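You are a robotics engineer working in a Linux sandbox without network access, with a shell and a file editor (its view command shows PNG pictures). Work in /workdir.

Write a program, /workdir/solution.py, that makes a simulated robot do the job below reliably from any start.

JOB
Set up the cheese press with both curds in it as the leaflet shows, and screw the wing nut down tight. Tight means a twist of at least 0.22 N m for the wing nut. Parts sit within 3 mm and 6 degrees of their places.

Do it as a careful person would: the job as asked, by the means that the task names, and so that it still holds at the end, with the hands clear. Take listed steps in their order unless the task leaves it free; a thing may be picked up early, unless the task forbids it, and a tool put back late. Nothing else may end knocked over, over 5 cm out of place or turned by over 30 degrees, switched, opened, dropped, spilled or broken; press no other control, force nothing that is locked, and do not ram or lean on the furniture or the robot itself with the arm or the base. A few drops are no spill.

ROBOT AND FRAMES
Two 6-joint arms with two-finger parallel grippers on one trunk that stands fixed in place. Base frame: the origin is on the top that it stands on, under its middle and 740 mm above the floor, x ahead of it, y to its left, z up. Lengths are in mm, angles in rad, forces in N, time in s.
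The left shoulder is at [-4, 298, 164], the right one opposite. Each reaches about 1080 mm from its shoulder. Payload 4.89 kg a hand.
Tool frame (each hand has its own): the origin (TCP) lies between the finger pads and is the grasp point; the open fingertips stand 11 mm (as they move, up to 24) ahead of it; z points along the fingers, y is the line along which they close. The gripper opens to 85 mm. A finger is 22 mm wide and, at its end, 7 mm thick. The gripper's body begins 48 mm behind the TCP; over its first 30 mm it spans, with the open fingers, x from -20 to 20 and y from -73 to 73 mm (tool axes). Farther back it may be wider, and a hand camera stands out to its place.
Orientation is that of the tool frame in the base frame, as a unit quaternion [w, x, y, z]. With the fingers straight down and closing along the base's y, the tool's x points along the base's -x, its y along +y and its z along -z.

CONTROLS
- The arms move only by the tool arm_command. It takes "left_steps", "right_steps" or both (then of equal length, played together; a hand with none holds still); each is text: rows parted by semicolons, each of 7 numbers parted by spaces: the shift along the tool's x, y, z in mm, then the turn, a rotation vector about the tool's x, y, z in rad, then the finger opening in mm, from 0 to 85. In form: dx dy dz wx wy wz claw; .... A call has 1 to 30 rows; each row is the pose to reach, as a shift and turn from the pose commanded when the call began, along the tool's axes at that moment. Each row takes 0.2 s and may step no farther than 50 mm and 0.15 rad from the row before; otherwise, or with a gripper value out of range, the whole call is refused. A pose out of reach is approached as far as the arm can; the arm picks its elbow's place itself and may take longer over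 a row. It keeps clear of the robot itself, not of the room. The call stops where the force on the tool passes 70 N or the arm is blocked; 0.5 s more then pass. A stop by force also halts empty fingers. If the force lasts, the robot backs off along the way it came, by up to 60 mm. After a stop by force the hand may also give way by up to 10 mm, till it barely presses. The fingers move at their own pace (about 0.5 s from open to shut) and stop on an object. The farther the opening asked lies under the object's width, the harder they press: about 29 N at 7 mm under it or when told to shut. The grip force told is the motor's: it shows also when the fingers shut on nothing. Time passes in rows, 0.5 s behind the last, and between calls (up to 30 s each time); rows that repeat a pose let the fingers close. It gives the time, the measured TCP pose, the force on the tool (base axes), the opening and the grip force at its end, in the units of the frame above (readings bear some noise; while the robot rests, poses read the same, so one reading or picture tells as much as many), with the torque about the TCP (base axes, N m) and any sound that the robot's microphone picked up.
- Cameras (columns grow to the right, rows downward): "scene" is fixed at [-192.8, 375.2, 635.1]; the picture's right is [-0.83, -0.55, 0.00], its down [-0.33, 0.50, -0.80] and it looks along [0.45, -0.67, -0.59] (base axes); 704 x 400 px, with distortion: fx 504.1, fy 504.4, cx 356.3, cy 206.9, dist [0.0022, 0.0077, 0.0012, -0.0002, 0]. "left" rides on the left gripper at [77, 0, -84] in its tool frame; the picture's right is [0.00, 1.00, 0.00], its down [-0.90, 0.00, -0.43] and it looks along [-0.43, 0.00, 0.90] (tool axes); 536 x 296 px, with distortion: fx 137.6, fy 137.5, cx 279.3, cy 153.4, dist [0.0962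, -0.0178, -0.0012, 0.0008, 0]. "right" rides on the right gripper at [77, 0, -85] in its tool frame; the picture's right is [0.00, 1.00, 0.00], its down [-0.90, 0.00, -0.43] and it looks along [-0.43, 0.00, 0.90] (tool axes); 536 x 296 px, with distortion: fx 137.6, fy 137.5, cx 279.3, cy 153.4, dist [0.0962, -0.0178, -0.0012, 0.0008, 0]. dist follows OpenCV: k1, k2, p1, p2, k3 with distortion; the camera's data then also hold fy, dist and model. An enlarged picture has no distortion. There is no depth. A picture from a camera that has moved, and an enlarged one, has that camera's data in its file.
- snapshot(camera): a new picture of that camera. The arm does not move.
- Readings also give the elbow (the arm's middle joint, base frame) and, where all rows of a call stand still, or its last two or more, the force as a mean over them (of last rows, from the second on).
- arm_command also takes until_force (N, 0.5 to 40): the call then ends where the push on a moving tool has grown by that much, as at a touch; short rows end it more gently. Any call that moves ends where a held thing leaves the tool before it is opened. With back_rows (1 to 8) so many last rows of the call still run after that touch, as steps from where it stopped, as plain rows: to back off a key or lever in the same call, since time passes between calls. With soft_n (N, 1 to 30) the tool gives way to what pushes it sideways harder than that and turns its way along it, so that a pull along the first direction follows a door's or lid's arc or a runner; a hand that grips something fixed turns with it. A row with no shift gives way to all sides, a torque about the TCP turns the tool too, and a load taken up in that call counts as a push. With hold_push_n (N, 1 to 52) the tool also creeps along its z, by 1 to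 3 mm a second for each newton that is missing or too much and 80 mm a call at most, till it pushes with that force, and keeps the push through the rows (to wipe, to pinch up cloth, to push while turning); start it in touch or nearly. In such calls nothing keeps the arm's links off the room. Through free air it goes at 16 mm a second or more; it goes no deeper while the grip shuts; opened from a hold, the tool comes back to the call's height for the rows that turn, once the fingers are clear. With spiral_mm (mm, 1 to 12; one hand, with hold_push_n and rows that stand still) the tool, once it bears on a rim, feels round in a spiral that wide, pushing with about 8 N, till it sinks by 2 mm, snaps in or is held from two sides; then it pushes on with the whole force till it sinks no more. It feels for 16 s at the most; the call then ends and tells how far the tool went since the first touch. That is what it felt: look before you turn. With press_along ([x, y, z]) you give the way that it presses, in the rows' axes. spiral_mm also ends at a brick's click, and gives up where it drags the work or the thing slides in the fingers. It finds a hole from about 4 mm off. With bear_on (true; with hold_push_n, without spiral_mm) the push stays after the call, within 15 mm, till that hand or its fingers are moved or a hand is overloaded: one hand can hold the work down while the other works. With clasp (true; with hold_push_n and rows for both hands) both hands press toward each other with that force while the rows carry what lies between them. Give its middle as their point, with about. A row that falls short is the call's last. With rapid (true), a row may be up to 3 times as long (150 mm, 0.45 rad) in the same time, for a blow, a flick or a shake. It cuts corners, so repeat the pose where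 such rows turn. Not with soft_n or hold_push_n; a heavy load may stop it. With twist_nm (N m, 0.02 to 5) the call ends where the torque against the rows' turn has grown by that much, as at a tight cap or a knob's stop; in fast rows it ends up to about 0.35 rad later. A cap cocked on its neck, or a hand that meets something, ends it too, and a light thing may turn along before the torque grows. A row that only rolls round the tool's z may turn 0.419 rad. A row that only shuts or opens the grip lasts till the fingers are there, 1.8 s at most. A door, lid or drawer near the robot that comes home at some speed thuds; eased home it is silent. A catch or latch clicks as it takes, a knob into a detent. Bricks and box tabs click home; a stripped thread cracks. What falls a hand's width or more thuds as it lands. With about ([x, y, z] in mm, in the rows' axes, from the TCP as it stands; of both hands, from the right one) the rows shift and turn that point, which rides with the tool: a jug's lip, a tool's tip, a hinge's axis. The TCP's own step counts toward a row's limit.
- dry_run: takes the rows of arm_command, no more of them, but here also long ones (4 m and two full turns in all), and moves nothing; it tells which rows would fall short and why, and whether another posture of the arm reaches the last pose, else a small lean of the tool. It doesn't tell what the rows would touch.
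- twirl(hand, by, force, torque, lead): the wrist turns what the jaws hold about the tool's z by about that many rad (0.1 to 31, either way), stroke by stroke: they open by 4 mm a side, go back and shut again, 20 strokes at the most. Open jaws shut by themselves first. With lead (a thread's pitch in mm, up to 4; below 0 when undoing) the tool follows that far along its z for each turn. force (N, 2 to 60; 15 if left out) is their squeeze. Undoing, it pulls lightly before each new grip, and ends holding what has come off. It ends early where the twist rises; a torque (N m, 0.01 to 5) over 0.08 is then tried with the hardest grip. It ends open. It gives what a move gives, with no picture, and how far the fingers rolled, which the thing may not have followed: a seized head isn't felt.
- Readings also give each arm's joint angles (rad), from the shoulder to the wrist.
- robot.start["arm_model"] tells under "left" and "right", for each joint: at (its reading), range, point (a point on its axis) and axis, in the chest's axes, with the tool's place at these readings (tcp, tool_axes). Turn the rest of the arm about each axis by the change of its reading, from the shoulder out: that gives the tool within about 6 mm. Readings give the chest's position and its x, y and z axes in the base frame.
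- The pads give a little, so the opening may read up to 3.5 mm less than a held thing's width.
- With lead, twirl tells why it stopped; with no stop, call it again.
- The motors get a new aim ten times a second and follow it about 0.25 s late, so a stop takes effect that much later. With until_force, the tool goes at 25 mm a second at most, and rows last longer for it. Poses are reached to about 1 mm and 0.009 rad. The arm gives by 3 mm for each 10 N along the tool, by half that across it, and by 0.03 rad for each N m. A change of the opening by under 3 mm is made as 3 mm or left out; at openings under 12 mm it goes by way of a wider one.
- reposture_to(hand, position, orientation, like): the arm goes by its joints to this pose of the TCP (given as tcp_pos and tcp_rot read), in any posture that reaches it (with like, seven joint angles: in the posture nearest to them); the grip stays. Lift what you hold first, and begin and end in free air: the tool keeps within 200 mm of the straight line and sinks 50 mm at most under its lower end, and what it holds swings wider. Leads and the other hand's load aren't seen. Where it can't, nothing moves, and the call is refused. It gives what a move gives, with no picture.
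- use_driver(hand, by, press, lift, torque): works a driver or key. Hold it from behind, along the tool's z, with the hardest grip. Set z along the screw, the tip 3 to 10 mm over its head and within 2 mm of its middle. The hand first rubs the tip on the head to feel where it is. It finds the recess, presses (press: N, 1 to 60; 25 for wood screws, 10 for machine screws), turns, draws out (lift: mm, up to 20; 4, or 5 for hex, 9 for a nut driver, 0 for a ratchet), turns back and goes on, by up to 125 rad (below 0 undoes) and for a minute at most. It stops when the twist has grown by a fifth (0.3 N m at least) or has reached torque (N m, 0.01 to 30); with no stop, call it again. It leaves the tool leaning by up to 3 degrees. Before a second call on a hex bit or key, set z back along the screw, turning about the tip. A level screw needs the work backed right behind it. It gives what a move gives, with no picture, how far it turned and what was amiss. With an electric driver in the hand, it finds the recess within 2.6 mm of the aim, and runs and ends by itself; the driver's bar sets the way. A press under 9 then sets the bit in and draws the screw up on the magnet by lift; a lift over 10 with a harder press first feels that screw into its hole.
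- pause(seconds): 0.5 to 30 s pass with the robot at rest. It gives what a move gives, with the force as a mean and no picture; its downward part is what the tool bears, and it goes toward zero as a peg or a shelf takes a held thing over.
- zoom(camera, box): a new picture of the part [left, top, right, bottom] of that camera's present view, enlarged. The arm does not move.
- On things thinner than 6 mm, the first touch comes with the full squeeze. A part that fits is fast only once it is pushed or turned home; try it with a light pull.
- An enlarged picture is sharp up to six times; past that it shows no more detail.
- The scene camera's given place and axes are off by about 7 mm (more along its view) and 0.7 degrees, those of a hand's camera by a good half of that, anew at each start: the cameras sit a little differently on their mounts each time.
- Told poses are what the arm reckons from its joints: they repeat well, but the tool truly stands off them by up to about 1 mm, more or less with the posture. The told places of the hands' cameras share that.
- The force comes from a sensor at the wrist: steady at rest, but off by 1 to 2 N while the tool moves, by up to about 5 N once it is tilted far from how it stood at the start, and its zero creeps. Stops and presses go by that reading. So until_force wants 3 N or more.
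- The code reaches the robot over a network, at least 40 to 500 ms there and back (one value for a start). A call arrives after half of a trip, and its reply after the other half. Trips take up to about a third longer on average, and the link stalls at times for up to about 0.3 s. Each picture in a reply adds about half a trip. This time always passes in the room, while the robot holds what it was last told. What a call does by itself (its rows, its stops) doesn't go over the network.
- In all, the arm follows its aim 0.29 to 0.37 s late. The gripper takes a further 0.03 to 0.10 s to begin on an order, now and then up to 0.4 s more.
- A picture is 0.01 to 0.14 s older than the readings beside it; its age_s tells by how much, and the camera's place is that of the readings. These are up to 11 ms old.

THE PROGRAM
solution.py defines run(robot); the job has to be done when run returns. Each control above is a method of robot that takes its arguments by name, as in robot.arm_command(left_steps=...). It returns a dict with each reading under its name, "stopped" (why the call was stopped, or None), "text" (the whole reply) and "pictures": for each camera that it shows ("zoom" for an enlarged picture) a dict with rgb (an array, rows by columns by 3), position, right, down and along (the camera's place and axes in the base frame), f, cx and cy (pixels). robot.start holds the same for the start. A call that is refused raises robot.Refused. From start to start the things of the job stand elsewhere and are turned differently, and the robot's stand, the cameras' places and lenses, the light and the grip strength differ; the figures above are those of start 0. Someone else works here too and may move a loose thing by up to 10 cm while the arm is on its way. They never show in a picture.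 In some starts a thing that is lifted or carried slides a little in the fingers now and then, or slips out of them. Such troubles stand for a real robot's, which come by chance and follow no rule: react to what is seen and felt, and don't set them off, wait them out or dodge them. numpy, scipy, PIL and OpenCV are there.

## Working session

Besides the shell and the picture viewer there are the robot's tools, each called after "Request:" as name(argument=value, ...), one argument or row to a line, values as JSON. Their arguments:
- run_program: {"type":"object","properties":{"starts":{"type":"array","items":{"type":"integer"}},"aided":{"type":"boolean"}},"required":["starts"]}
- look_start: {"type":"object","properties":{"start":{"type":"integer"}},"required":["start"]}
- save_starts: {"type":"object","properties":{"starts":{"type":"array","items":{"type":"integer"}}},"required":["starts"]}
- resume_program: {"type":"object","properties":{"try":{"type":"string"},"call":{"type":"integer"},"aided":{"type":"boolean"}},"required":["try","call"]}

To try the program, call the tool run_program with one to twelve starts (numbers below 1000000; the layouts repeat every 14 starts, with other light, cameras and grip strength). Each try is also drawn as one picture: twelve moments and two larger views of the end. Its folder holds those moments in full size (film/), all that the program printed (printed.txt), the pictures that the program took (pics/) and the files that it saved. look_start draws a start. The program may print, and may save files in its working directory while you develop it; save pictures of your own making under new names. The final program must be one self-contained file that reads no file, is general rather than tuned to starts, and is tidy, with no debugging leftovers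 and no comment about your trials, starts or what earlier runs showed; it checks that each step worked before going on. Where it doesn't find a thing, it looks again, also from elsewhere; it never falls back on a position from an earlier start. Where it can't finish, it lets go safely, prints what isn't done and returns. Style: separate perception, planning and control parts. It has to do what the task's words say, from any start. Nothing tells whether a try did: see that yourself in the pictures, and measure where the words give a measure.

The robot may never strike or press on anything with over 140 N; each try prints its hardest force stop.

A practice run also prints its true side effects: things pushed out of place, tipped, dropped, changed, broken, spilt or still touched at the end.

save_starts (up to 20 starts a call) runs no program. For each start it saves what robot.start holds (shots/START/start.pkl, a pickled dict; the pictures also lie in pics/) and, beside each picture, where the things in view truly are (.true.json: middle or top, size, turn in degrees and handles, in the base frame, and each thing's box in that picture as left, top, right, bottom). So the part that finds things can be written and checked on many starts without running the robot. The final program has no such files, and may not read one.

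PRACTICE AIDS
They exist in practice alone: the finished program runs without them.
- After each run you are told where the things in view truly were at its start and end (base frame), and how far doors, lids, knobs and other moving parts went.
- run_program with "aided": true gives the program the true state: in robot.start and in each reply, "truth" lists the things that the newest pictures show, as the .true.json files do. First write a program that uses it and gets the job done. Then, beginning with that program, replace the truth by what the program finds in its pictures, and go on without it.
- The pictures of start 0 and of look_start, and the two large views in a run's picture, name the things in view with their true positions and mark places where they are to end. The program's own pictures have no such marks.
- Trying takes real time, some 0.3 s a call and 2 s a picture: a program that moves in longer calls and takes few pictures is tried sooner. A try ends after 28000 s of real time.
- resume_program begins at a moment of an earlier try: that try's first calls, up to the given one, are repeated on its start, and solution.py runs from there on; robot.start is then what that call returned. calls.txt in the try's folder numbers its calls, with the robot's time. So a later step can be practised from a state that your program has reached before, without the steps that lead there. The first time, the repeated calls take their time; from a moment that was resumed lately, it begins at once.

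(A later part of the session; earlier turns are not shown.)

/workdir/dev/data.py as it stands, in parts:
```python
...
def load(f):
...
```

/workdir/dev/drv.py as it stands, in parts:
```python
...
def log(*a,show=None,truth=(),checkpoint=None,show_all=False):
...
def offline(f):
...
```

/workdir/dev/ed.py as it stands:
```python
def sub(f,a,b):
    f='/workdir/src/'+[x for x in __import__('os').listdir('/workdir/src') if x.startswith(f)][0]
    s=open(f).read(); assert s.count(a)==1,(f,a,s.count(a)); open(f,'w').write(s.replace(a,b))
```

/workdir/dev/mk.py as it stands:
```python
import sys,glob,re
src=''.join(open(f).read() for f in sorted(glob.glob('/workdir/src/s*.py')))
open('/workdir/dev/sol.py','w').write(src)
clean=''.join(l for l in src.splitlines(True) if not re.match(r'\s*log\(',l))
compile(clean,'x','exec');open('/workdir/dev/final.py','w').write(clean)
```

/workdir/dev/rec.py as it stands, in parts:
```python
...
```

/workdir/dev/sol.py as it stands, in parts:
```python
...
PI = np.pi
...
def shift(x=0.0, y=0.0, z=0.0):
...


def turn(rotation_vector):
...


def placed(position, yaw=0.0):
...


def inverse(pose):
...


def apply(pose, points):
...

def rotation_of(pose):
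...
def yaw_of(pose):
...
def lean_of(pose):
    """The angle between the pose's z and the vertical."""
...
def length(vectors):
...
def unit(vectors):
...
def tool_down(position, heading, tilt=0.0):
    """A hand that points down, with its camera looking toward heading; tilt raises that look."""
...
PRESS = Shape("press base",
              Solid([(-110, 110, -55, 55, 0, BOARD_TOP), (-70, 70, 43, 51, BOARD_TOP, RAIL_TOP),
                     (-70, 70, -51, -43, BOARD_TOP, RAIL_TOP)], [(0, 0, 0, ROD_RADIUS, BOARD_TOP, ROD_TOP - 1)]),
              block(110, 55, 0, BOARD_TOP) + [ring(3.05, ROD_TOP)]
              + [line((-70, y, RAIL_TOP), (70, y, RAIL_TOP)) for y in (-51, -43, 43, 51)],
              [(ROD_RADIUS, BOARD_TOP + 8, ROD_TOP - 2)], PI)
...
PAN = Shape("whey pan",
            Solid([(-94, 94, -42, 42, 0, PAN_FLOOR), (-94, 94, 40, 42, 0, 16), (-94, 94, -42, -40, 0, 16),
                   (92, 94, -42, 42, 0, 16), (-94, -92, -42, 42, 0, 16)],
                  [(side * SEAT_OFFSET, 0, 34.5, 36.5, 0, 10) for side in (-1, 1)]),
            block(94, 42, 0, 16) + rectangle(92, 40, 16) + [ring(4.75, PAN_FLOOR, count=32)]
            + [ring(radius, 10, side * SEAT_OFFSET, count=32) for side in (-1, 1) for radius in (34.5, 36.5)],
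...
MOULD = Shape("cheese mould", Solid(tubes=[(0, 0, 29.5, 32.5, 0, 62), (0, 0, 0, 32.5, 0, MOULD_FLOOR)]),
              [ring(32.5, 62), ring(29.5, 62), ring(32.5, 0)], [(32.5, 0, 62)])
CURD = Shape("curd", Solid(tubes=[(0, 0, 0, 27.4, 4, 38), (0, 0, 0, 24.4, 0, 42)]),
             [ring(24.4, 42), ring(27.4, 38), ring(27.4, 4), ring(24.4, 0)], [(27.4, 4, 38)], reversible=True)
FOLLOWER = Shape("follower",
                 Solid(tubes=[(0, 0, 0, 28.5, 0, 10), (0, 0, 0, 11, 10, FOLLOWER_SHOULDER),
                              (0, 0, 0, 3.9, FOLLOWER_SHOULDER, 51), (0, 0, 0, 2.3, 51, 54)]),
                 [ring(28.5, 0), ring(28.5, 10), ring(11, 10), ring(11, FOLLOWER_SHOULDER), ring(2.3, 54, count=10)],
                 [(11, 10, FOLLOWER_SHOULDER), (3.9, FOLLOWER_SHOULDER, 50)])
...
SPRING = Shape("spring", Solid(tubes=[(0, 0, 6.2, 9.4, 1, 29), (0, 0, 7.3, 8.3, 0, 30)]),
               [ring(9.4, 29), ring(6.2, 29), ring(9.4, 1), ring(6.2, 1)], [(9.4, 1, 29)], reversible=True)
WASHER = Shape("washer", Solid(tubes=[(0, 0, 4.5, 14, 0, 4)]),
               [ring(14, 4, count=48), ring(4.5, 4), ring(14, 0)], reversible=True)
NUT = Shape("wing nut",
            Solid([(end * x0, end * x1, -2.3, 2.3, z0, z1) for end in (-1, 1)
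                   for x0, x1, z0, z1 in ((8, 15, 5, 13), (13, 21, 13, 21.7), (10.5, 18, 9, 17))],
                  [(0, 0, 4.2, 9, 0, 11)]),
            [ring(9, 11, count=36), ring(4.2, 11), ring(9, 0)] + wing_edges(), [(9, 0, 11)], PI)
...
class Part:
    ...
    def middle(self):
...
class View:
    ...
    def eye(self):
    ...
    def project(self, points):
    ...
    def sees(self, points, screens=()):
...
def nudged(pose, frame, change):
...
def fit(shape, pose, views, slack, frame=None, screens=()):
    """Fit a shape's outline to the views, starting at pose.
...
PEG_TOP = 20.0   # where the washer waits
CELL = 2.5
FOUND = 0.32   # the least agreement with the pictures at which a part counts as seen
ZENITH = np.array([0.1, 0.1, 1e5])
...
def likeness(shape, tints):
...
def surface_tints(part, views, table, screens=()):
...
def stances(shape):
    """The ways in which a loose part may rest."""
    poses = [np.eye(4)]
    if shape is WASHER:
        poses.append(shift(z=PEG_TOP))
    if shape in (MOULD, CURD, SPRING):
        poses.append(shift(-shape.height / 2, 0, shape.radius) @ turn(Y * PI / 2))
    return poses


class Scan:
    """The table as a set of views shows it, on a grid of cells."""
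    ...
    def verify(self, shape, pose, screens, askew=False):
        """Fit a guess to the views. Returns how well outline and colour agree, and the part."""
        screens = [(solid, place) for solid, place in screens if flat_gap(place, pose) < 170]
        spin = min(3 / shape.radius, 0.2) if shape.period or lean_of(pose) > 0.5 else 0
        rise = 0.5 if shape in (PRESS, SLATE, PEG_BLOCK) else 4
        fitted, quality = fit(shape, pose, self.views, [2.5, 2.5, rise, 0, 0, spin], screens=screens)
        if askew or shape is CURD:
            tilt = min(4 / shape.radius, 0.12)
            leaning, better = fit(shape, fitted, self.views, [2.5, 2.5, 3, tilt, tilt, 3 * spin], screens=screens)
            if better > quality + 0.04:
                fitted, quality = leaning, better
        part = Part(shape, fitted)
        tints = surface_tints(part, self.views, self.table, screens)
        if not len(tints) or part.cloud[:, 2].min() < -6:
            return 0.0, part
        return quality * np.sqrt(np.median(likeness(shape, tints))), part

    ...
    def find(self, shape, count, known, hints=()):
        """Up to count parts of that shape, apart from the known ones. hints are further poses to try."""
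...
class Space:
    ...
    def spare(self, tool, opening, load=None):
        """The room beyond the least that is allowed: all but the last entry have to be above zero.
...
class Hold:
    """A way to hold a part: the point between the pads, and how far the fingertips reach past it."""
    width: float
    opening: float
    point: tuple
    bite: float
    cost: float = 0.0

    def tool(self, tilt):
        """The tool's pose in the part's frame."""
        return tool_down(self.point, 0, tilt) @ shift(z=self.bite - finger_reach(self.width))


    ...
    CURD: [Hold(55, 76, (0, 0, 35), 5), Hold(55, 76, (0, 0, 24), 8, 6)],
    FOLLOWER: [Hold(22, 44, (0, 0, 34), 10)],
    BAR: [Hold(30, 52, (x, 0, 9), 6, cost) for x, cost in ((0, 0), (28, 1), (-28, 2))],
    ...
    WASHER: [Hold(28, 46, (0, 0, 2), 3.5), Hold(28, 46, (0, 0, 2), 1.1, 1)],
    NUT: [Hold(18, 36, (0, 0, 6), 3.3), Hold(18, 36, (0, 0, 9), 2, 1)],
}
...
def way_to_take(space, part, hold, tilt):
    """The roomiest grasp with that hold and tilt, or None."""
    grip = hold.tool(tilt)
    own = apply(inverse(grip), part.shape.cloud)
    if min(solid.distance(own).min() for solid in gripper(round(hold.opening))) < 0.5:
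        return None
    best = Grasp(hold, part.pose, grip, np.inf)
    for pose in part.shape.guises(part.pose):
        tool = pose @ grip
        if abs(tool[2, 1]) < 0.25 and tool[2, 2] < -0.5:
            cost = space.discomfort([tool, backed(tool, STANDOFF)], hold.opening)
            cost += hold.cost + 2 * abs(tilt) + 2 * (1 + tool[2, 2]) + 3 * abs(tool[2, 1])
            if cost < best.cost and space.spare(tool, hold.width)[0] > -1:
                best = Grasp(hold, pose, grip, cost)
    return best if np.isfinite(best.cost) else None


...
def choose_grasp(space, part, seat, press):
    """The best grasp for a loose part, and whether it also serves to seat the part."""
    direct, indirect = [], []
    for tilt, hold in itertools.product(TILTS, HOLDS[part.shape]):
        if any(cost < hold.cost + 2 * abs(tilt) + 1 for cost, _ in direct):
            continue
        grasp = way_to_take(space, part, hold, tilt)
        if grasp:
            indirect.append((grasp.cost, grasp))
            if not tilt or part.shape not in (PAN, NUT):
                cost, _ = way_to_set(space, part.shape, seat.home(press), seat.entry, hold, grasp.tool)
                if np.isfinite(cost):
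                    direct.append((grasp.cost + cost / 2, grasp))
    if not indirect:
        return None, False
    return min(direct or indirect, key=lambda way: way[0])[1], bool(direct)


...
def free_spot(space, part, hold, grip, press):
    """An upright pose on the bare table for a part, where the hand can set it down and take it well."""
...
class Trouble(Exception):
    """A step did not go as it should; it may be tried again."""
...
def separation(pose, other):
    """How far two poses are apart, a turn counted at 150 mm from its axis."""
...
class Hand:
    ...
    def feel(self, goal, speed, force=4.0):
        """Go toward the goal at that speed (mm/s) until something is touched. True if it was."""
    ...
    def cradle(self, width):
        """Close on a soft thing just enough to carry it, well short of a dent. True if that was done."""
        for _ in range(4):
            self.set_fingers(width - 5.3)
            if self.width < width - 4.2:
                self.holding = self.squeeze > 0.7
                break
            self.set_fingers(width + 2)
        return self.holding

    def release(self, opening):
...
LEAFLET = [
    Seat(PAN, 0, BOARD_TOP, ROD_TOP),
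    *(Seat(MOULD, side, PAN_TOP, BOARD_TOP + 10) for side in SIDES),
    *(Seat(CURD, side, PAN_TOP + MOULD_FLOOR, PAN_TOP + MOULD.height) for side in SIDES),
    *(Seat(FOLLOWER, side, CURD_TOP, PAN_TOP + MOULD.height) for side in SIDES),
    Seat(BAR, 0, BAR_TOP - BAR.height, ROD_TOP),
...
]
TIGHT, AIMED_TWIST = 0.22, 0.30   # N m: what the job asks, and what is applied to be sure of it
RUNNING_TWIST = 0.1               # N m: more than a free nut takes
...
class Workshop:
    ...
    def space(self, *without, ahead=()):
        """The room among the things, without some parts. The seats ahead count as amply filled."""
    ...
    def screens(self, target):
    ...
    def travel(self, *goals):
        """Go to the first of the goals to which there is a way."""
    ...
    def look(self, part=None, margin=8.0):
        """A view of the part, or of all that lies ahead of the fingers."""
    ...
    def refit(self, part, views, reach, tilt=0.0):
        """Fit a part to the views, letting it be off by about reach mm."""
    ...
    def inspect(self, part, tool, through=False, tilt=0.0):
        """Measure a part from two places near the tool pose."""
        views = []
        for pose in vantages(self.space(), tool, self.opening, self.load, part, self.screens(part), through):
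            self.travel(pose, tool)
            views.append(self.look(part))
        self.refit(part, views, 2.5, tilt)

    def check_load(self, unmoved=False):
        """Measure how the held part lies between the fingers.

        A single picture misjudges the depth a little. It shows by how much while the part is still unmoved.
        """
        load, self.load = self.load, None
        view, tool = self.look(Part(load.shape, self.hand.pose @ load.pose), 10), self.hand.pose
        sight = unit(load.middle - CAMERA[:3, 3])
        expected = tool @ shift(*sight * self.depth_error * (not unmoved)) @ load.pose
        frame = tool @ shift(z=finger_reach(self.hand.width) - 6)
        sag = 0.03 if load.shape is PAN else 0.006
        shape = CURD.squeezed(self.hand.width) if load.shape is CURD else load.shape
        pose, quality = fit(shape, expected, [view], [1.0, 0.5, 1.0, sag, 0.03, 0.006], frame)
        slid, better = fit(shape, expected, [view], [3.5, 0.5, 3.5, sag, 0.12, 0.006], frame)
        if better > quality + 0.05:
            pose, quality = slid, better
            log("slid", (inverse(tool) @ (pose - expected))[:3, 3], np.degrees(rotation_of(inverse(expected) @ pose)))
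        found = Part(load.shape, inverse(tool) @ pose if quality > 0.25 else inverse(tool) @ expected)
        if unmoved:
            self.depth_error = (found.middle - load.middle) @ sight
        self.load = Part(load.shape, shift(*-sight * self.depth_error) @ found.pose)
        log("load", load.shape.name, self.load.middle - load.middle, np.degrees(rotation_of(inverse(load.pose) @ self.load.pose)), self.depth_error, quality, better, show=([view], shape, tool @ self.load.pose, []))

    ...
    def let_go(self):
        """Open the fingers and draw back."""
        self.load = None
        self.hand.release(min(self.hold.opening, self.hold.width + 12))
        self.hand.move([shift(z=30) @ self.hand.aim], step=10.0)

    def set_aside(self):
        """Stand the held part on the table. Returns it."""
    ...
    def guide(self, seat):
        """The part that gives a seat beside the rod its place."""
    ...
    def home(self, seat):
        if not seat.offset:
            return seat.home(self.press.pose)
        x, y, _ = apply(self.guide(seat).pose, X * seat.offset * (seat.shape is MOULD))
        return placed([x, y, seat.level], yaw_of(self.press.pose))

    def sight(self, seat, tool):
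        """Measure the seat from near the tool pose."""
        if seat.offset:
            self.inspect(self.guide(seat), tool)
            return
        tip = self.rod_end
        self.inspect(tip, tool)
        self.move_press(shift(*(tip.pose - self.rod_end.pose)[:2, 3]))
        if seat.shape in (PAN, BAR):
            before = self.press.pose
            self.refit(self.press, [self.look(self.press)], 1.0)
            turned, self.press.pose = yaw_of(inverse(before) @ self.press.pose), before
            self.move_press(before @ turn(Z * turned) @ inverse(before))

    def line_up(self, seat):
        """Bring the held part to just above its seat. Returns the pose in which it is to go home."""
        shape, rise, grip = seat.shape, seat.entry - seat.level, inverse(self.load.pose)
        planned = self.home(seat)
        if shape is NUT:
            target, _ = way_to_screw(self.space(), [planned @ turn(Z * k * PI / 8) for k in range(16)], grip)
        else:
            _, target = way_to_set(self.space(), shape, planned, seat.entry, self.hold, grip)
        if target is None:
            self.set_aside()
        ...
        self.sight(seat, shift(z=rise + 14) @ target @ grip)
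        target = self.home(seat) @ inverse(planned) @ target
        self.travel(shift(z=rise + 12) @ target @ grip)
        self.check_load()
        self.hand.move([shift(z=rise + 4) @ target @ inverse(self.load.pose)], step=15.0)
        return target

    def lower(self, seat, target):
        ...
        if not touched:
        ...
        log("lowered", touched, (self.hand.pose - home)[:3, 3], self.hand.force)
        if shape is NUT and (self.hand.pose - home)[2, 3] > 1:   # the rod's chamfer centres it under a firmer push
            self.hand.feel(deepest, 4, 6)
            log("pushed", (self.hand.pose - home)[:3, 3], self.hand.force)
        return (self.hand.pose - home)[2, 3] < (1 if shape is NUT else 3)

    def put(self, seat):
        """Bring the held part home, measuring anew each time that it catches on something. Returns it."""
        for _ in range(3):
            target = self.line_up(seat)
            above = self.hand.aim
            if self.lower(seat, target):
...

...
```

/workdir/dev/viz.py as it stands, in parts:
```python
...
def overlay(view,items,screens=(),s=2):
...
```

```bash
cd /workdir/dev && cat > e2.py <<'EOF'
from ed import sub
# stances
sub('s1b','''    poses = [np.eye(4)]
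    if shape is WASHER:
        poses.append(shift(z=PEG_TOP))
    if shape in (MOULD, CURD, SPRING):
        poses.append(shift(-shape.height / 2, 0, shape.radius) @ turn(Y * PI / 2))
    return poses
''','''    poses = [np.eye(4), shift(z=PEG_TOP)] if shape is WASHER else [np.eye(4)]
    for side in (1, -1)[:2 - shape.reversible] if shape in TIPPED else ():
        tipped = turn(side * TIPPED[shape])
        cloud = apply(tipped, shape.cloud)
        poses.append(shift(*-cloud.mean(axis=0)[:2], -cloud[:, 2].min()) @ tipped)
    return poses
''')
sub('s1b','''CELL = 2.5
''','''TIPPED = {MOULD: Y * PI / 2, CURD: Y * PI / 2, SPRING: Y * PI / 2, NUT: X * PI / 2, FOLLOWER: Y * 2.046}   # the turns
CELL = 2.5
''')
sub('s1b','''        if askew or shape is CURD:
''','''        if askew or shape is CURD or (shape is NUT and lean_of(pose) > 0.5):
''')
# holds
sub('s2b','''    """A way to hold a part: the point between the pads, and how far the fingertips reach past it."""''',
'''    """A way to hold a part: the point between the pads, and how far the fingertips reach past it.

    With a heading of zero the fingers close along the part's y.
    """''')
sub('s2b','''    cost: float = 0.0

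    def tool(self, tilt):
        """The tool's pose in the part's frame."""
        return tool_down(self.point, 0, tilt)''','''    cost: float = 0.0
    heading: float = 0.0

    def tool(self, tilt):
        """The tool's pose in the part's frame."""
        return tool_down(self.point, self.heading, tilt)''')
sub('s2b','''Hold(18, 36, (0, 0, 9), 2, 1)],''','''Hold(18, 36, (0, 0, 9), 2, 1),
          *(Hold(43.5, 60, (0, y, 11.5), 0, 5 + y, PI / 2) for y in (0, 2, 4))],''')
sub('s2b','''    FOLLOWER: [Hold(22, 44, (0, 0, 34), 10)],''','''    FOLLOWER: [Hold(22, 44, (0, 0, 34), 10), Hold(22, 44, (0, 0, 32), 5, 3)],''')
sub('s2b','''tool[2, 2] < -0.5:''','''tool[2, 2] < -0.3:''')
sub('s2b','''            if cost < best.cost and space.spare(tool, hold.width)[0] > -1:''',
'''            if cost < best.cost and (space.spare(tool, hold.width)[[0, 2]] > [-1, 0]).all():''')
sub('s2b','''            if not tilt or part.shape not in (PAN, NUT):''','''            if not (tilt or hold.heading) or part.shape not in (PAN, NUT):''')
# control
sub('s3','''            if self.width < width - 4.2:''','''            if self.width < width - 3.7:''')
sub('s4','''        self.load = None
        self.hand.release(min(self.hold.opening, self.hold.width + 12))
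''','''        shape, self.load = self.load.shape, None
        if shape is CURD:   # it slides straight down between fingers that only just open
            for opening in self.hand.opening + np.array([3.2, 6.4]):
                self.hand.release(opening)
        self.hand.release(min(self.hold.opening, self.hold.width + 12))
''')
# load
sub('s4','''        view, tool = self.look(Part(load.shape, self.hand.pose @ load.pose), 10), self.hand.pose
''','''        view, tool = self.look(Part(load.shape, self.hand.pose @ load.pose), 10), self.hand.pose
''')
sub('s4','''        slid, better = fit(shape, expected, [view], [3.5, 0.5, 3.5, sag, 0.12, 0.006], frame)
        if better > quality + 0.05:
            pose, quality = slid, better
            log("slid", (inverse(tool) @ (pose - expected))[:3, 3], np.degrees(rotation_of(inverse(expected) @ pose)))
''','''        loose = [3.5, 0.5, 3.5, sag, 0.12, 0.006]
        slid, better = fit(shape, expected, [view], loose, frame)
        if better > quality + 0.05:
            pose, quality = slid, better
        if quality < 0.5:
            view = self.look(Part(load.shape, expected), 10 + load.shape.radius / 2)
            swings = [nudged(expected, frame, np.r_[0, 0, 3, Y * angle]) for angle in np.arange(-0.8, 0.9, 0.2)]
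            swung, better = max((fit(shape, swing, [view], loose, frame) for swing in swings), key=lambda f: f[1])
            if better > quality + 0.12:
                pose, quality = swung, better
        if separation(pose, expected) > 5: log("slid", (inverse(tool) @ (pose - expected))[:3, 3], np.degrees(rotation_of(inverse(expected) @ pose)), quality)
''')
sub('s4','''        if separation(pose, expected) > 5: log("slid",''','''        log("slid" if separation(pose, expected) > 6 else "held",''')
sub('s4','''        self.refit(part, views, 2.5, tilt)
''','''        self.refit(part, views, 2.5, tilt)
        return views
''')
sub('s4','''        """Measure a part from two places near the tool pose."""''','''        """Measure a part from two places near the tool pose. Returns the views."""''')
sub('s4','''        if not seat.offset:
            return seat.home(self.press.pose)
        x, y, _ = apply(self.guide(seat).pose, X * seat.offset * (seat.shape is MOULD))
        return placed([x, y, seat.level], yaw_of(self.press.pose))
''','''        """A part's place on the press, or as near to that as its guide leaves room for."""
        home = seat.home(self.press.pose)
        if not seat.offset:
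            return home
        centre = apply(self.guide(seat).pose, X * seat.offset * (seat.shape is MOULD))[:2]
        stray = home[:2, 3] - centre
        x, y = centre + unit(stray) * min(length(stray), LEEWAY[seat.shape])
        return placed([x, y, seat.level], yaw_of(self.press.pose))
''')
sub('s4','''TIGHT, AIMED_TWIST =''','''LEEWAY = {MOULD: 0.7, CURD: 0.5, FOLLOWER: 0.0}   # how far a part may go in off the middle of its guide
TIGHT, AIMED_TWIST =''')
sub('s4','''            self.inspect(self.guide(seat), tool)
            return
''','''            views = self.inspect(self.guide(seat), tool)
            if seat.shape is MOULD:
                pose, _ = fit(PRESS, self.press.pose, views, [1, 1, 1, 0, 0, 0.005], screens=self.screens(self.press))
                self.press.pose = placed([*pose[:2, 3], self.press.pose[2, 3]], yaw_of(pose))
            return
''')
sub('s4','''    def line_up(self, seat):
        """Bring the held part to just above its seat. Returns the pose in which it is to go home."""
''','''    def line_up(self, seat, aside):
        """Bring the held part to just above its seat. Returns the pose in which it is to go home.

        aside shifts that pose across the line along which the fingers close.
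        """
''')
sub('s4','''        target = self.home(seat) @ inverse(planned) @ target
        self.travel(shift(z=rise + 12) @ target @ grip)
        self.check_load()
''','''        target = shift(*aside * unit(np.cross((target @ grip)[:3, 1], Z))) @ self.home(seat) @ inverse(planned) @ target
        self.travel(shift(z=rise + 12) @ target @ grip)
        self.check_load()
        if length(rotation_of(self.load.pose @ grip)) > 0.14:
            self.set_aside()
            raise Trouble(f"the {shape.name} turned in the fingers")
''')
sub('s4','''        for _ in range(3):
            target = self.line_up(seat)
''','''        for aside in (0.0, 0.0, 0.9, -0.9):
            target = self.line_up(seat, aside)
''')
sub('s4','''        if shape is NUT and (self.hand.pose - home)[2, 3] > 1:   # the rod's chamfer centres it under a firmer push
''','''        if shape in (NUT, MOULD) and (self.hand.pose - home)[2, 3] > (1 if shape is NUT else 2):
''')
sub('s4','''            self.hand.feel(deepest, 4, 6)
''','''            self.hand.feel(deepest, 4, 6)   # a chamfer centres these under a firmer push
''')
EOF
python3 e2.py && python3 mk.py && cat > t10.py <<'EOF'
from drv import *
w=offline('../runs/026_start50/state_383_stock.pkl')
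t=time.time();scan=Scan(w.overview,w.table);found=scan.find(NUT,1,w.parts);print(time.time()-t)
for p in found: print(p.pose.round(2),p.middle)
w.loose=found;p=found[0]
V=[v for v in w.overview if v.sees(p.middle[None])[0]];print(len(V))
ims=[]
for v in V[:4]:
    im=overlay(v,[(NUT,p.pose)],[]);s=im.shape[1]/v.rgb.shape[1];c=(v.project(p.middle)*s).astype(int);im=cv2.copyMakeBorder(im,150,150,150,150,0);ims.append(cv2.resize(im[c[1]+150-int(60*s):c[1]+150+int(60*s),c[0]+150-int(60*s):c[0]+150+int(60*s)],(400,400)))
cv2.imwrite('a.png',np.hstack(ims))
g,direct=choose_grasp(w.space(p),p,LEAFLET[-1],w.press.pose);print(g,direct);print((g.part@g.tool).round(2))
print(free_spot(w.space(p),p,g.hold,g.tool,w.press.pose))
EOF
python3 t10.py
```

```text
[#0] find wing nut 0.38@[228, -411, 8]
3.9116649627685547
[[   0.89    0.29   -0.36  231.54]
 [   0.35    0.07    0.93 -421.25]
 [   0.3    -0.95   -0.04    8.24]
 [   0.      0.      0.      1.  ]] [ 227.68 -411.12    7.79]
8
None FalseTraceback (most recent call last):
  File "/workdir/dev/t10.py", line 11, in <module>
    g,direct=choose_grasp(w.space(p),p,LEAFLET[-1],w.press.pose);print(g,direct);print((g.part@g.tool).round(2))
                                                                                        ^^^^^^
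AttributeError: 'NoneType' object has no attribute 'part'
```

View /workdir/dev/a.png

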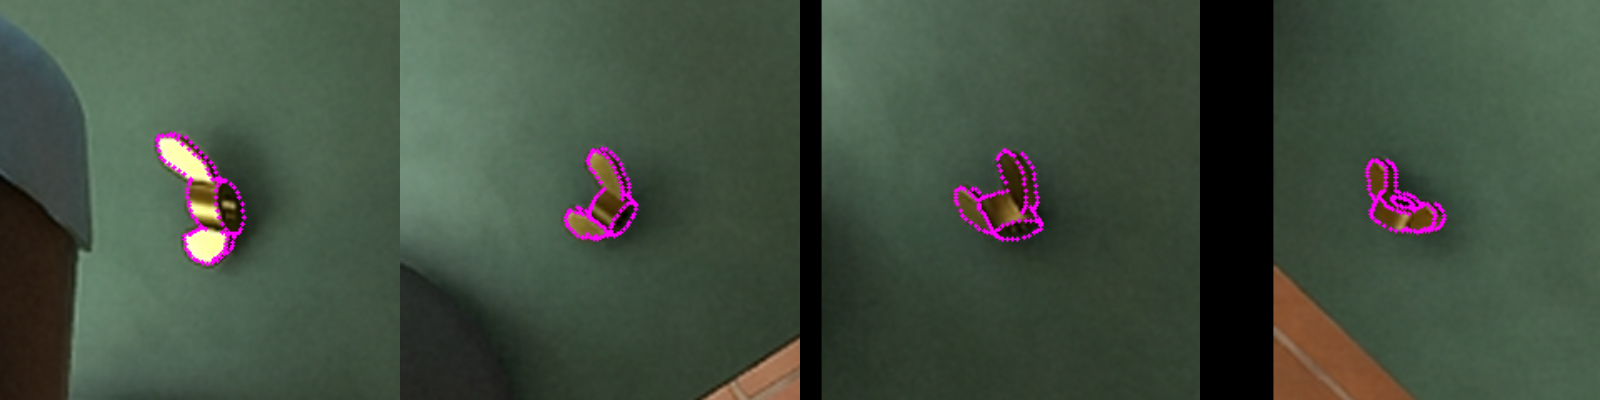

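```bash
cd /workdir/dev && cat > e3.py <<'EOF'
from ed import sub
sub('s2b','''*(Hold(43.5, 60, (0, y, 11.5), 0, 5 + y, PI / 2) for y in (0, 2, 4))],''','''*(Hold(43.2, 58, (0, y, 11.5), 0, 5 + y, PI / 2 + roll) for y in (0, 1.5, 3) for roll in (0, 0.3, -0.3))],''')
EOF
python3 e3.py && python3 mk.py && cat >> t10.py <<'EOF'
print(w.space(p).spare(g.part@g.tool,43),np.median(likeness(NUT,surface_tints(p,w.overview,w.table))),np.percentile(surface_tints(p,w.overview,w.table),[10,50,90],axis=0))
EOF
python3 t10.py; grep -h 'find wing nut' ../runs/026_*/log.txt | cut -c1-110 | head -30; for n in washer spring follower crossbar curd mould pan; do echo $n $(grep -h "find.* $n" ../runs/026_*/log.txt | sed 's/.*'$n' //' | cut -c1-4 | sort | head -4); done
```

```text
[#0] find wing nut 0.38@[228, -411, 8]
4.387570142745972
[[   0.89    0.29   -0.36  231.54]
 [   0.35    0.07    0.93 -421.25]
 [   0.3    -0.95   -0.04    8.24]
 [   0.      0.      0.      1.  ]] [ 227.68 -411.12    7.79]
8
None False
[#31] find wing nut 0.54@[141, -262, 11] 0.19@[554, 273, 8]
[#164] find wing nut 0.54@[141, -262, 10] 0.21@[409, 318, 10] 0.20@[554, 272, 8]
[#210] find wing nut 0.54@[141, -262, 10] 0.21@[409, 318, 11] 0.19@[553, 270, 10]
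[#286] find wing nut 0.54@[141, -262, 10] 0.20@[554, 273, 8] 0.18@[416, 316, 9]
[#501] find wing nut 0.58@[260, -216, 10] 0.07@[384, -194, 185]
[#31] find wing nut 0.55@[449, -270, 11]
[#31] find wing nut 0.43@[112, -579, 10] 0.16@[323, 72, 8] 0.10@[358, 67, 9]
[#31] find wing nut 0.49@[208, -473, 11] 0.22@[409, 315, 16] 0.20@[554, 272, 9]
[#31] find wing nut 0.49@[273, -454, 11] 0.19@[409, 320, 10]
[#31] find wing nut 0.53@[235, -558, 10] 0.17@[321, 171, 13] 0.11@[393, 171, 10]
[#172] find wing nut 0.56@[235, -558, 10] 0.17@[321, 170, 16] 0.09@[394, 170, 8]
[#31] find wing nut 0.45@[195, -475, 11] 0.20@[408, 320, 11] 0.18@[553, 270, 7]
[#238] find wing nut 0.44@[195, -475, 10] 0.21@[409, 321, 11] 0.20@[553, 273, 8]
[#383] find wing nut 0.19@[553, 271, 8] 0.19@[555, 299, 6] 0.18@[413, 318, 10] 0.07@[407, -207, 190]
[#403] find wing nut 0.21@[306, 321, 10] 0.19@[553, 271, 8] 0.18@[413, 318, 9] 0.05@[397, -208, 186]
[#431] find wing nut 0.20@[408, 318, 8] 0.19@[555, 299, 6] 0.18@[553, 270, 7] 0.07@[406, -207, 191]
[#451] find wing nut 0.23@[306, 320, 13] 0.20@[408, 317, 9] 0.18@[553, 270, 7] 0.05@[397, -207, 187]
[#479] find wing nut 0.21@[408, 319, 11] 0.21@[307, 318, 10] 0.20@[553, 273, 8] 0.07@[406, -207, 191]
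[#499] find wing nut 0.22@[306, 320, 9] 0.21@[408, 318, 12] 0.20@[553, 273, 8] 0.05@[397, -206, 187]
[#527] find wing nut 0.22@[306, 320, 9] 0.21@[408, 320, 11] 0.20@[553, 273, 9] 0.07@[406, -206, 185]
[#547] find wing nut 0.23@[306, 320, 10] 0.20@[553, 273, 9] 0.18@[413, 320, 8] 0.05@[397, -207, 186]
[#575] find wing nut 0.21@[408, 318, 9] 0.20@[555, 298, 8] 0.18@[553, 271, 6] 0.08@[407, -207, 189]
[#595] find wing nut 0.22@[306, 322, 11] 0.21@[408, 314, 17] 0.18@[553, 271, 6] 0.05@[396, -208, 186]
[#31] find wing nut 0.51@[153, -515, 10] 0.19@[322, 221, 13] 0.17@[394, 221, 11]
[#62] find wing nut 0.50@[153, -515, 10] 0.20@[323, 221, 12] 0.16@[394, 221, 11]
[#31] find wing nut 0.53@[255, -261, 11]
[#31] find wing nut 0.51@[278, -459, 11]
[#201] find wing nut 0.50@[278, -459, 10]
[#31] find wing nut 0.52@[474, -458, 11]
[#314] find wing nut 0.54@[474, -458, 10]
washer 0.47 0.49 0.50 0.54
spring 0.55 0.56 0.66 0.68
follower 0.52 0.52 0.54 0.54
crossbar 0.62 0.63 0.63 0.65
curd 0.61 0.65 0.67 0.69
mould 0.69 0.72 0.73 0.74
pan 0.43 0.52 0.57 0.60Traceback (most recent call last):
  File "/workdir/dev/t10.py", line 11, in <module>
    g,direct=choose_grasp(w.space(p),p,LEAFLET[-1],w.press.pose);print(g,direct);print((g.part@g.tool).round(2))
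                                                                                        ^^^^^^
AttributeError: 'NoneType' object has no attribute 'part'
```

```bash
cd /workdir; ls; ls runs | tail -20; wc -l src/*.py dev/final.py; cat dev/t10.py
```

```text
dev
pics
runs
shots
solution.py
src
start0
021_start4
022_start2
022_start9
023_start2
024_start0
024_start1
025_start10
026_start42
026_start45
026_start46
026_start47
026_start48
026_start49
026_start50
026_start52
026_start53
026_start54
026_start55
026_start57
027_start45
   317 src/s0_geometry.py
   229 src/s1a_fit.py
   220 src/s1b_scan.py
   102 src/s2a_arm.py
   289 src/s2b_plan.py
   158 src/s3_control.py
   528 src/s4_job.py
  1822 dev/final.py
  3665 total
from drv import *
w=offline('../runs/026_start50/state_383_stock.pkl')
t=time.time();scan=Scan(w.overview,w.table);found=scan.find(NUT,1,w.parts);print(time.time()-t)
for p in found: print(p.pose.round(2),p.middle)
w.loose=found;p=found[0]
V=[v for v in w.overview if v.sees(p.middle[None])[0]];print(len(V))
ims=[]
for v in V[:4]:
    im=overlay(v,[(NUT,p.pose)],[]);s=im.shape[1]/v.rgb.shape[1];c=(v.project(p.middle)*s).astype(int);im=cv2.copyMakeBorder(im,150,150,150,150,0);ims.append(cv2.resize(im[c[1]+150-int(60*s):c[1]+150+int(60*s),c[0]+150-int(60*s):c[0]+150+int(60*s)],(400,400)))
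cv2.imwrite('a.png',np.hstack(ims))
g,direct=choose_grasp(w.space(p),p,LEAFLET[-1],w.press.pose);print(g,direct);print((g.part@g.tool).round(2))
print(free_spot(w.space(p),p,g.hold,g.tool,w.press.pose))
print(w.space(p).spare(g.part@g.tool,43),np.median(likeness(NUT,surface_tints(p,w.overview,w.table))),np.percentile(surface_tints(p,w.overview,w.table),[10,50,90],axis=0))
```

```bash
cd /workdir; cat src/s2b_plan.py
```

```text
CAMERA = shift(77, 0, -84.5) @ turn(-Y * np.arcsin(0.43)) @ turn(Z * PI / 2)   # roughly, in the tool frame
HAND_SKIN = gripper(OPEN)[1].surface(25.0)
ARM_BERTH = 22.0   # the robot keeps its arms this much farther from each other than from the mast
LOW = 45.0   # up to this height the pictures overstate what lies about


class Space:
    """Tells how much room the right arm has among a set of things."""

    def __init__(self, arm, fixtures, solid_points, low_points):
        self.arm, self.fixtures, self.solid, self.low = arm, fixtures, solid_points, low_points
        self.tall = solid_points[solid_points[:, 2] > 70][::3]

    def spare(self, tool, opening, load=None):
        """The room beyond the least that is allowed: all but the last entry have to be above zero.

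        load is a held part, with its pose in the tool frame. The last entry is for low clutter.
        """
        joints = self.arm.solve(tool)
        if joints is None:
            return np.full(8, -100.0)
        back, (tips, body, _) = inverse(tool), gripper(round(opening))

        def gap(solid, points, frame=back):
            local = apply(frame, points)
            low, high = solid.bounds
            local = local[((local > low - 30) & (local < high + 30)).all(axis=1)]
            return min(solid.distance(local).min(initial=30), 30)

        links, skin = self.arm.capsules(joints), apply(tool, HAND_SKIN)
        centres, radii = beads(links[4:])
        wrist = radii >= 40
        own = min(capsule_distance(skin, links[:3]).min(),
                  (capsule_distance(centres[wrist], links[:3]) - radii[wrist]).min())
        every, every_radii = beads(links[2:], 40)
        fixed = min(capsule_distance(skin, self.fixtures).min(),
                    (capsule_distance(every, self.fixtures) - every_radii).min() - 15)
        reach = min(capsule_distance(self.tall, links[4:]).min(initial=99), (centres[:, 2] - radii).min() - LOW)
        floor = min(apply(tool, tips.corners)[:, 2].min() + 1.5 * length(tool[:2, 2]) - 0.7, skin[:, 2].min() - 8)
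        carried, low = 30.0, min(gap(tips, self.low), gap(body, self.low))
        if load:
            pose, cloud = tool @ load.pose, apply(tool, load.cloud[::7])
            carried = min(gap(load.shape.solid, self.solid, inverse(pose)), cloud[:, 2].min(),
                          capsule_distance(cloud, np.vstack([links[:3], self.fixtures])).min())
            low = min(low, gap(load.shape.solid, self.low, inverse(pose)))
        return np.array([gap(tips, self.solid) - 0.8, gap(body, self.solid) - 4.5, floor, reach - 12,
                         own - 33, fixed - 15, carried, low])

    def discomfort(self, tools, opening):
        """A cost for standing at all these poses; infinite where one of them isn't allowed."""
        cost = 0.0
        for tool in tools:
            spare = self.spare(tool, opening)
            if spare[:-1].min() < 0:
                return np.inf
            cost = max(cost, np.exp(-spare / 10).clip(0, 3).sum() + 0.03 * self.arm.solve(tool)[5] ** 2)
        return cost

    def route(self, start, goal, opening, load=None):
        """Legs from start to goal, each a list of poses, no higher than they need to be; None if there is no way."""
        ends = [(tool, self.spare(tool, opening, load)) for tool in (start, goal)]
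        if ends[1][1][:-1].min() < -3.5:
            return None

        def roomy(tool, margin):
            need = [np.minimum([15, 15, 15, 10, 0, 10, 15, 15], margin),
                    *(spare - 1 + 0.01 * margin * flat_gap(end, tool) for end, spare in ends)]
            return (self.spare(tool, opening, load) >= np.min(need, axis=0)).all()

        def raised(tool, height, aside):
            """The pose at that height, moved away from the arm's foot and the mast if it is near them."""
            offsets = (tool[:3, 3] - [self.arm.foot, np.zeros(3)]) * [1, 1, 0]
            away = unit((offsets / length(offsets)[:, None] ** 4).sum(axis=0)) * (length(offsets).min() < 330)
            return shift(*away * aside + Z * max(height - tool[2, 3], 0)) @ tool

        def rise(a, b):
            count = int(length(a[:3, 3] - b[:3, 3]) / 15) + 1
            return [between(a, b, k / count) for k in range(1, count + 1)]

        lowest = min(start[2, 3], goal[2, 3])
        if flat_gap(start, goal) > 130:   # things may have been moved since they were seen
            hang = max((tool[2, 3] - apply(tool, load.cloud)[:, 2].min() for tool in (start, goal) if load), default=0)
            lowest = max(lowest, MOULD.height + 12 + hang if load else ROD_TOP + 50)
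        heights = np.arange(lowest, max(lowest + 1, 430), 30)
        for margin, aside, height in itertools.product((15, 4, 0.5), (0, 70, 180), heights):
            a, b = raised(start, height, aside), raised(goal, height, aside)
            legs = [rise(start, a), self.arm.sweep(a, b), rise(b, goal)]
            if legs[1] and all(roomy(tool, margin) for tool in [*legs[1][::3], *itertools.chain(*legs)]):
                return legs
        return None


@dataclass
class Hold:
    """A way to hold a part: the point between the pads, and how far the fingertips reach past it.

    With a heading of zero the fingers close along the part's y.
    """
    width: float
    opening: float
    point: tuple
    bite: float
    cost: float = 0.0
    heading: float = 0.0

    def tool(self, tilt):
        """The tool's pose in the part's frame."""
        return tool_down(self.point, self.heading, tilt) @ shift(z=self.bite - finger_reach(self.width))


HOLDS = {
    PAN: [Hold(2, 16, (x, y, z), bite, cost) for y in (-41, 41)
          for x, z, bite, cost in ((30, 13, 2.4, 0), (-30, 13, 2.4, 1), (0, 12, 1.5, 2))],
    MOULD: [Hold(65, OPEN, (0, 0, 52), 10)],
    CURD: [Hold(55, 76, (0, 0, 35), 5), Hold(55, 76, (0, 0, 24), 8, 6)],
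    FOLLOWER: [Hold(22, 44, (0, 0, 34), 10), Hold(22, 44, (0, 0, 32), 5, 3)],
    BAR: [Hold(30, 52, (x, 0, 9), 6, cost) for x, cost in ((0, 0), (28, 1), (-28, 2))],
    SPRING: [Hold(19, 40, (0, 0, 18), 8), Hold(19, 40, (0, 0, 18), 3, 1), Hold(19, 40, (0, 0, 15), 0, 2)],
    WASHER: [Hold(28, 46, (0, 0, 2), 3.5), Hold(28, 46, (0, 0, 2), 1.1, 1)],
    NUT: [Hold(18, 36, (0, 0, 6), 3.3), Hold(18, 36, (0, 0, 9), 2, 1),
          *(Hold(43.2, 58, (0, y, 11.5), 0, 5 + y, PI / 2 + roll) for y in (0, 1.5, 3) for roll in (0, 0.3, -0.3))],
}
TILTS = (0.0, 0.25, -0.25, 0.45, -0.45, 0.65, -0.65, 0.8, -0.8, -0.95)
STANDOFF = 45.0
WING_ROOM = 60.0   # the opening at which the fingers pass round the nut's wings


@dataclass(eq=False)
class Seat:
    """Where a part belongs on the press. The heights are those of its underside."""
    shape: Shape
    offset: float   # along the board, from the rod
    level: float    # when it is home
    entry: float    # where it first meets what guides it

    def home(self, press):
        return press @ shift(self.offset, 0, self.level)


@dataclass
class Grasp:
    hold: Hold
    part: np.ndarray   # the part's pose, in the guise that tool refers to
    tool: np.ndarray   # the tool's pose in the part's frame
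    cost: float


def backed(tool, distance):
    return tool @ shift(z=-distance)


def way_to_take(space, part, hold, tilt):
    """The roomiest grasp with that hold and tilt, or None."""
    grip = hold.tool(tilt)
    own = apply(inverse(grip), part.shape.cloud)
    if min(solid.distance(own).min() for solid in gripper(round(hold.opening))) < 0.5:
        return None
    best = Grasp(hold, part.pose, grip, np.inf)
    for pose in part.shape.guises(part.pose):
        tool = pose @ grip
        if abs(tool[2, 1]) < 0.25 and tool[2, 2] < -0.3:
            cost = space.discomfort([tool, backed(tool, STANDOFF)], hold.opening)
            cost += hold.cost + 2 * abs(tilt) + 2 * (1 + tool[2, 2]) + 3 * abs(tool[2, 1])
            if cost < best.cost and (space.spare(tool, hold.width)[[0, 2]] > [-1, 0]).all():
                best = Grasp(hold, pose, grip, cost)
    return best if np.isfinite(best.cost) else None


def can_take(space, part):
    return any(way_to_take(space, part, hold, tilt) for tilt, hold in itertools.product(TILTS, HOLDS[part.shape]))


def release_pose(shape, target, grip, rim, opening):
    """Where the tool lets go: with the part at the target, or higher if the fingers would meet a rim."""
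    tool = target @ grip
    tips = apply(tool, gripper(round(opening))[0].corners)[:, 2].min()
    return shift(z=max(rim + 1.5 - tips, 0) if shape is CURD else 0) @ tool


def way_to_set(space, shape, target, entry, hold, grip):
    """The cost and the guise of the target in which the hand has most room all the way down."""
    best, opening = (np.inf, None), min(hold.opening, hold.width + 12)
    for pose in shape.guises(target):
        if pose[2, 2] > 0:
            tool, top = release_pose(shape, pose, grip, entry, hold.width), shift(z=entry + 10 - pose[2, 3]) @ pose @ grip
            cost = space.discomfort([tool, between(tool, top, 0.5), top, shift(z=30) @ tool], opening)
            if cost < best[0]:
                best = cost, pose
    return best


def screwed(pose, axis, angle):
    """The pose after a clockwise turn by that angle down the thread, which stands at axis."""
    return shift(z=-PITCH * angle / (2 * PI)) @ axis @ turn(-Z * angle) @ inverse(axis) @ pose


def way_to_screw(space, poses, grip):
    """Of the nut's poses, the one from which the hand turns it farthest and with most room, and that angle."""
    best = np.inf, None, 0.0
    for pose in poses:
        cost, wrist = 0.0, None
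        for angle in np.linspace(0, PI, 9):
            tool = screwed(pose @ grip, pose, angle)
            cost = max(cost, space.discomfort([tool], WING_ROOM))
            if not np.isfinite(cost) or (angle and space.arm.solve(tool)[5] < wrist):
                break
            wrist = space.arm.solve(tool)[5]
            if angle and cost - 3 * angle < best[0]:
                best = cost - 3 * angle, pose, angle
    return best[1:]


def is_home(shape, pose, home):
    """Whether a measured pose is the home pose, with a margin for the measure's error."""
    error = min((inverse(home) @ guise for guise in shape.guises(pose)), key=lambda e: length(rotation_of(e)))
    middle = Z * shape.height / 2
    x, y, z = apply(error, middle) - middle
    play = 5.0 if shape in (CURD, FOLLOWER, SPRING) else 2.5   # a wall or the rod keeps these in place
    return np.hypot(x, y) < play and -4.5 < z < 2.2 and lean_of(error) < 0.085 and (
        shape not in (PAN, BAR) or abs(yaw_of(error)) < 0.06)


def choose_grasp(space, part, seat, press):
    """The best grasp for a loose part, and whether it also serves to seat the part."""
    direct, indirect = [], []
    for tilt, hold in itertools.product(TILTS, HOLDS[part.shape]):
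        if any(cost < hold.cost + 2 * abs(tilt) + 1 for cost, _ in direct):
            continue
        grasp = way_to_take(space, part, hold, tilt)
        if grasp:
            indirect.append((grasp.cost, grasp))
            if not (tilt or hold.heading) or part.shape not in (PAN, NUT):
                cost, _ = way_to_set(space, part.shape, seat.home(press), seat.entry, hold, grasp.tool)
                if np.isfinite(cost):
                    direct.append((grasp.cost + cost / 2, grasp))
    if not indirect:
        return None, False
    return min(direct or indirect, key=lambda way: way[0])[1], bool(direct)


def vantages(space, tool, opening, load, target, screens, through=False):
    """Two poses near tool and turned like it that together show best where the target is.

    With through, the second one is tool itself.
    """
    level = turn(Z * yaw_of(tool))[:3, :3]
    offsets = [level @ step for step in itertools.product((0, -70, -35, 35, 70), (0, -75, 75), (0, 35, 70))]
    poses, knowledge = [], []
    for offset in offsets:
        pose = shift(*offset) @ tool
        if offset.any() and min(space.spare(shift(z=z) @ pose, opening, load)[:-1].min() for z in (0, 60)) < 5:
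            continue
        camera = pose @ CAMERA
        points = apply(target.pose, target.shape.outline(apply(inverse(target.pose), camera[:3, 3]))[0])
        local = apply(inverse(camera), points)
        own = [(gripper(round(opening))[2], pose)] + ([(load.shape.solid, pose @ load.pose)] if load else [])
        seen = (abs(local[:, :2]) < [1.3, 0.85] * local[:, 2:]).all(axis=1)
        seen &= ~hidden(points, camera[:3, 3], [*own, *screens], 2.0)
        ray = target.middle - camera[:3, 3]
        poses.append(pose)
        knowledge.append(seen.mean() ** 2 * (np.eye(3) - np.outer(unit(ray), unit(ray))) * (200 / length(ray)) ** 2)

    def doubt(pair):
        a, b = pair
        spread = np.diag(np.linalg.inv(knowledge[a] + knowledge[b] + 0.01 * np.eye(3))) @ [1, 1, 0.4]
        return np.log(spread) + (flat_gap(poses[a], poses[b]) + 1.5 * length((poses[b] - tool)[:3, 3])) / 600

    pairs = itertools.product(range(len(poses)), range(1 if through else len(poses)))
    return [poses[k] for k in min(pairs, key=doubt)]


def free_spot(space, part, hold, grip, press):
    """An upright pose on the bare table for a part, where the hand can set it down and take it well."""
    taken = cKDTree(np.vstack([space.solid, space.low])[:, :2])
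    spots = [np.array([x, y, 0.0]) for x in range(120, 500, 20) for y in range(-480, 200, 20)]
    spots = [spot for spot in spots if length((spot - space.arm.foot)[:2]) > 270 and length(spot) > 190]
    room = taken.query(np.array(spots)[:, :2])[0].clip(0, part.shape.radius + 50)
    detour = np.array([length(spot - part.pose[:3, 3]) + length(spot - press[:3, 3]) for spot in spots])
    for k in np.argsort(detour / 40 - room)[:60]:
        for yaw in np.arange(0, part.shape.period or 0.1, PI / 6):
            pose = placed(spots[k], yaw)
            if taken.query(apply(pose, part.shape.cloud)[:, :2])[0].min() > 12:
                _, pose = way_to_set(space, part.shape, pose, 0.0, hold, grip)
                if pose is not None and any(way_to_take(space, Part(part.shape, pose), h, 0.0)
                                            for h in HOLDS[part.shape] if not h.cost):
                    return pose
    return None
```

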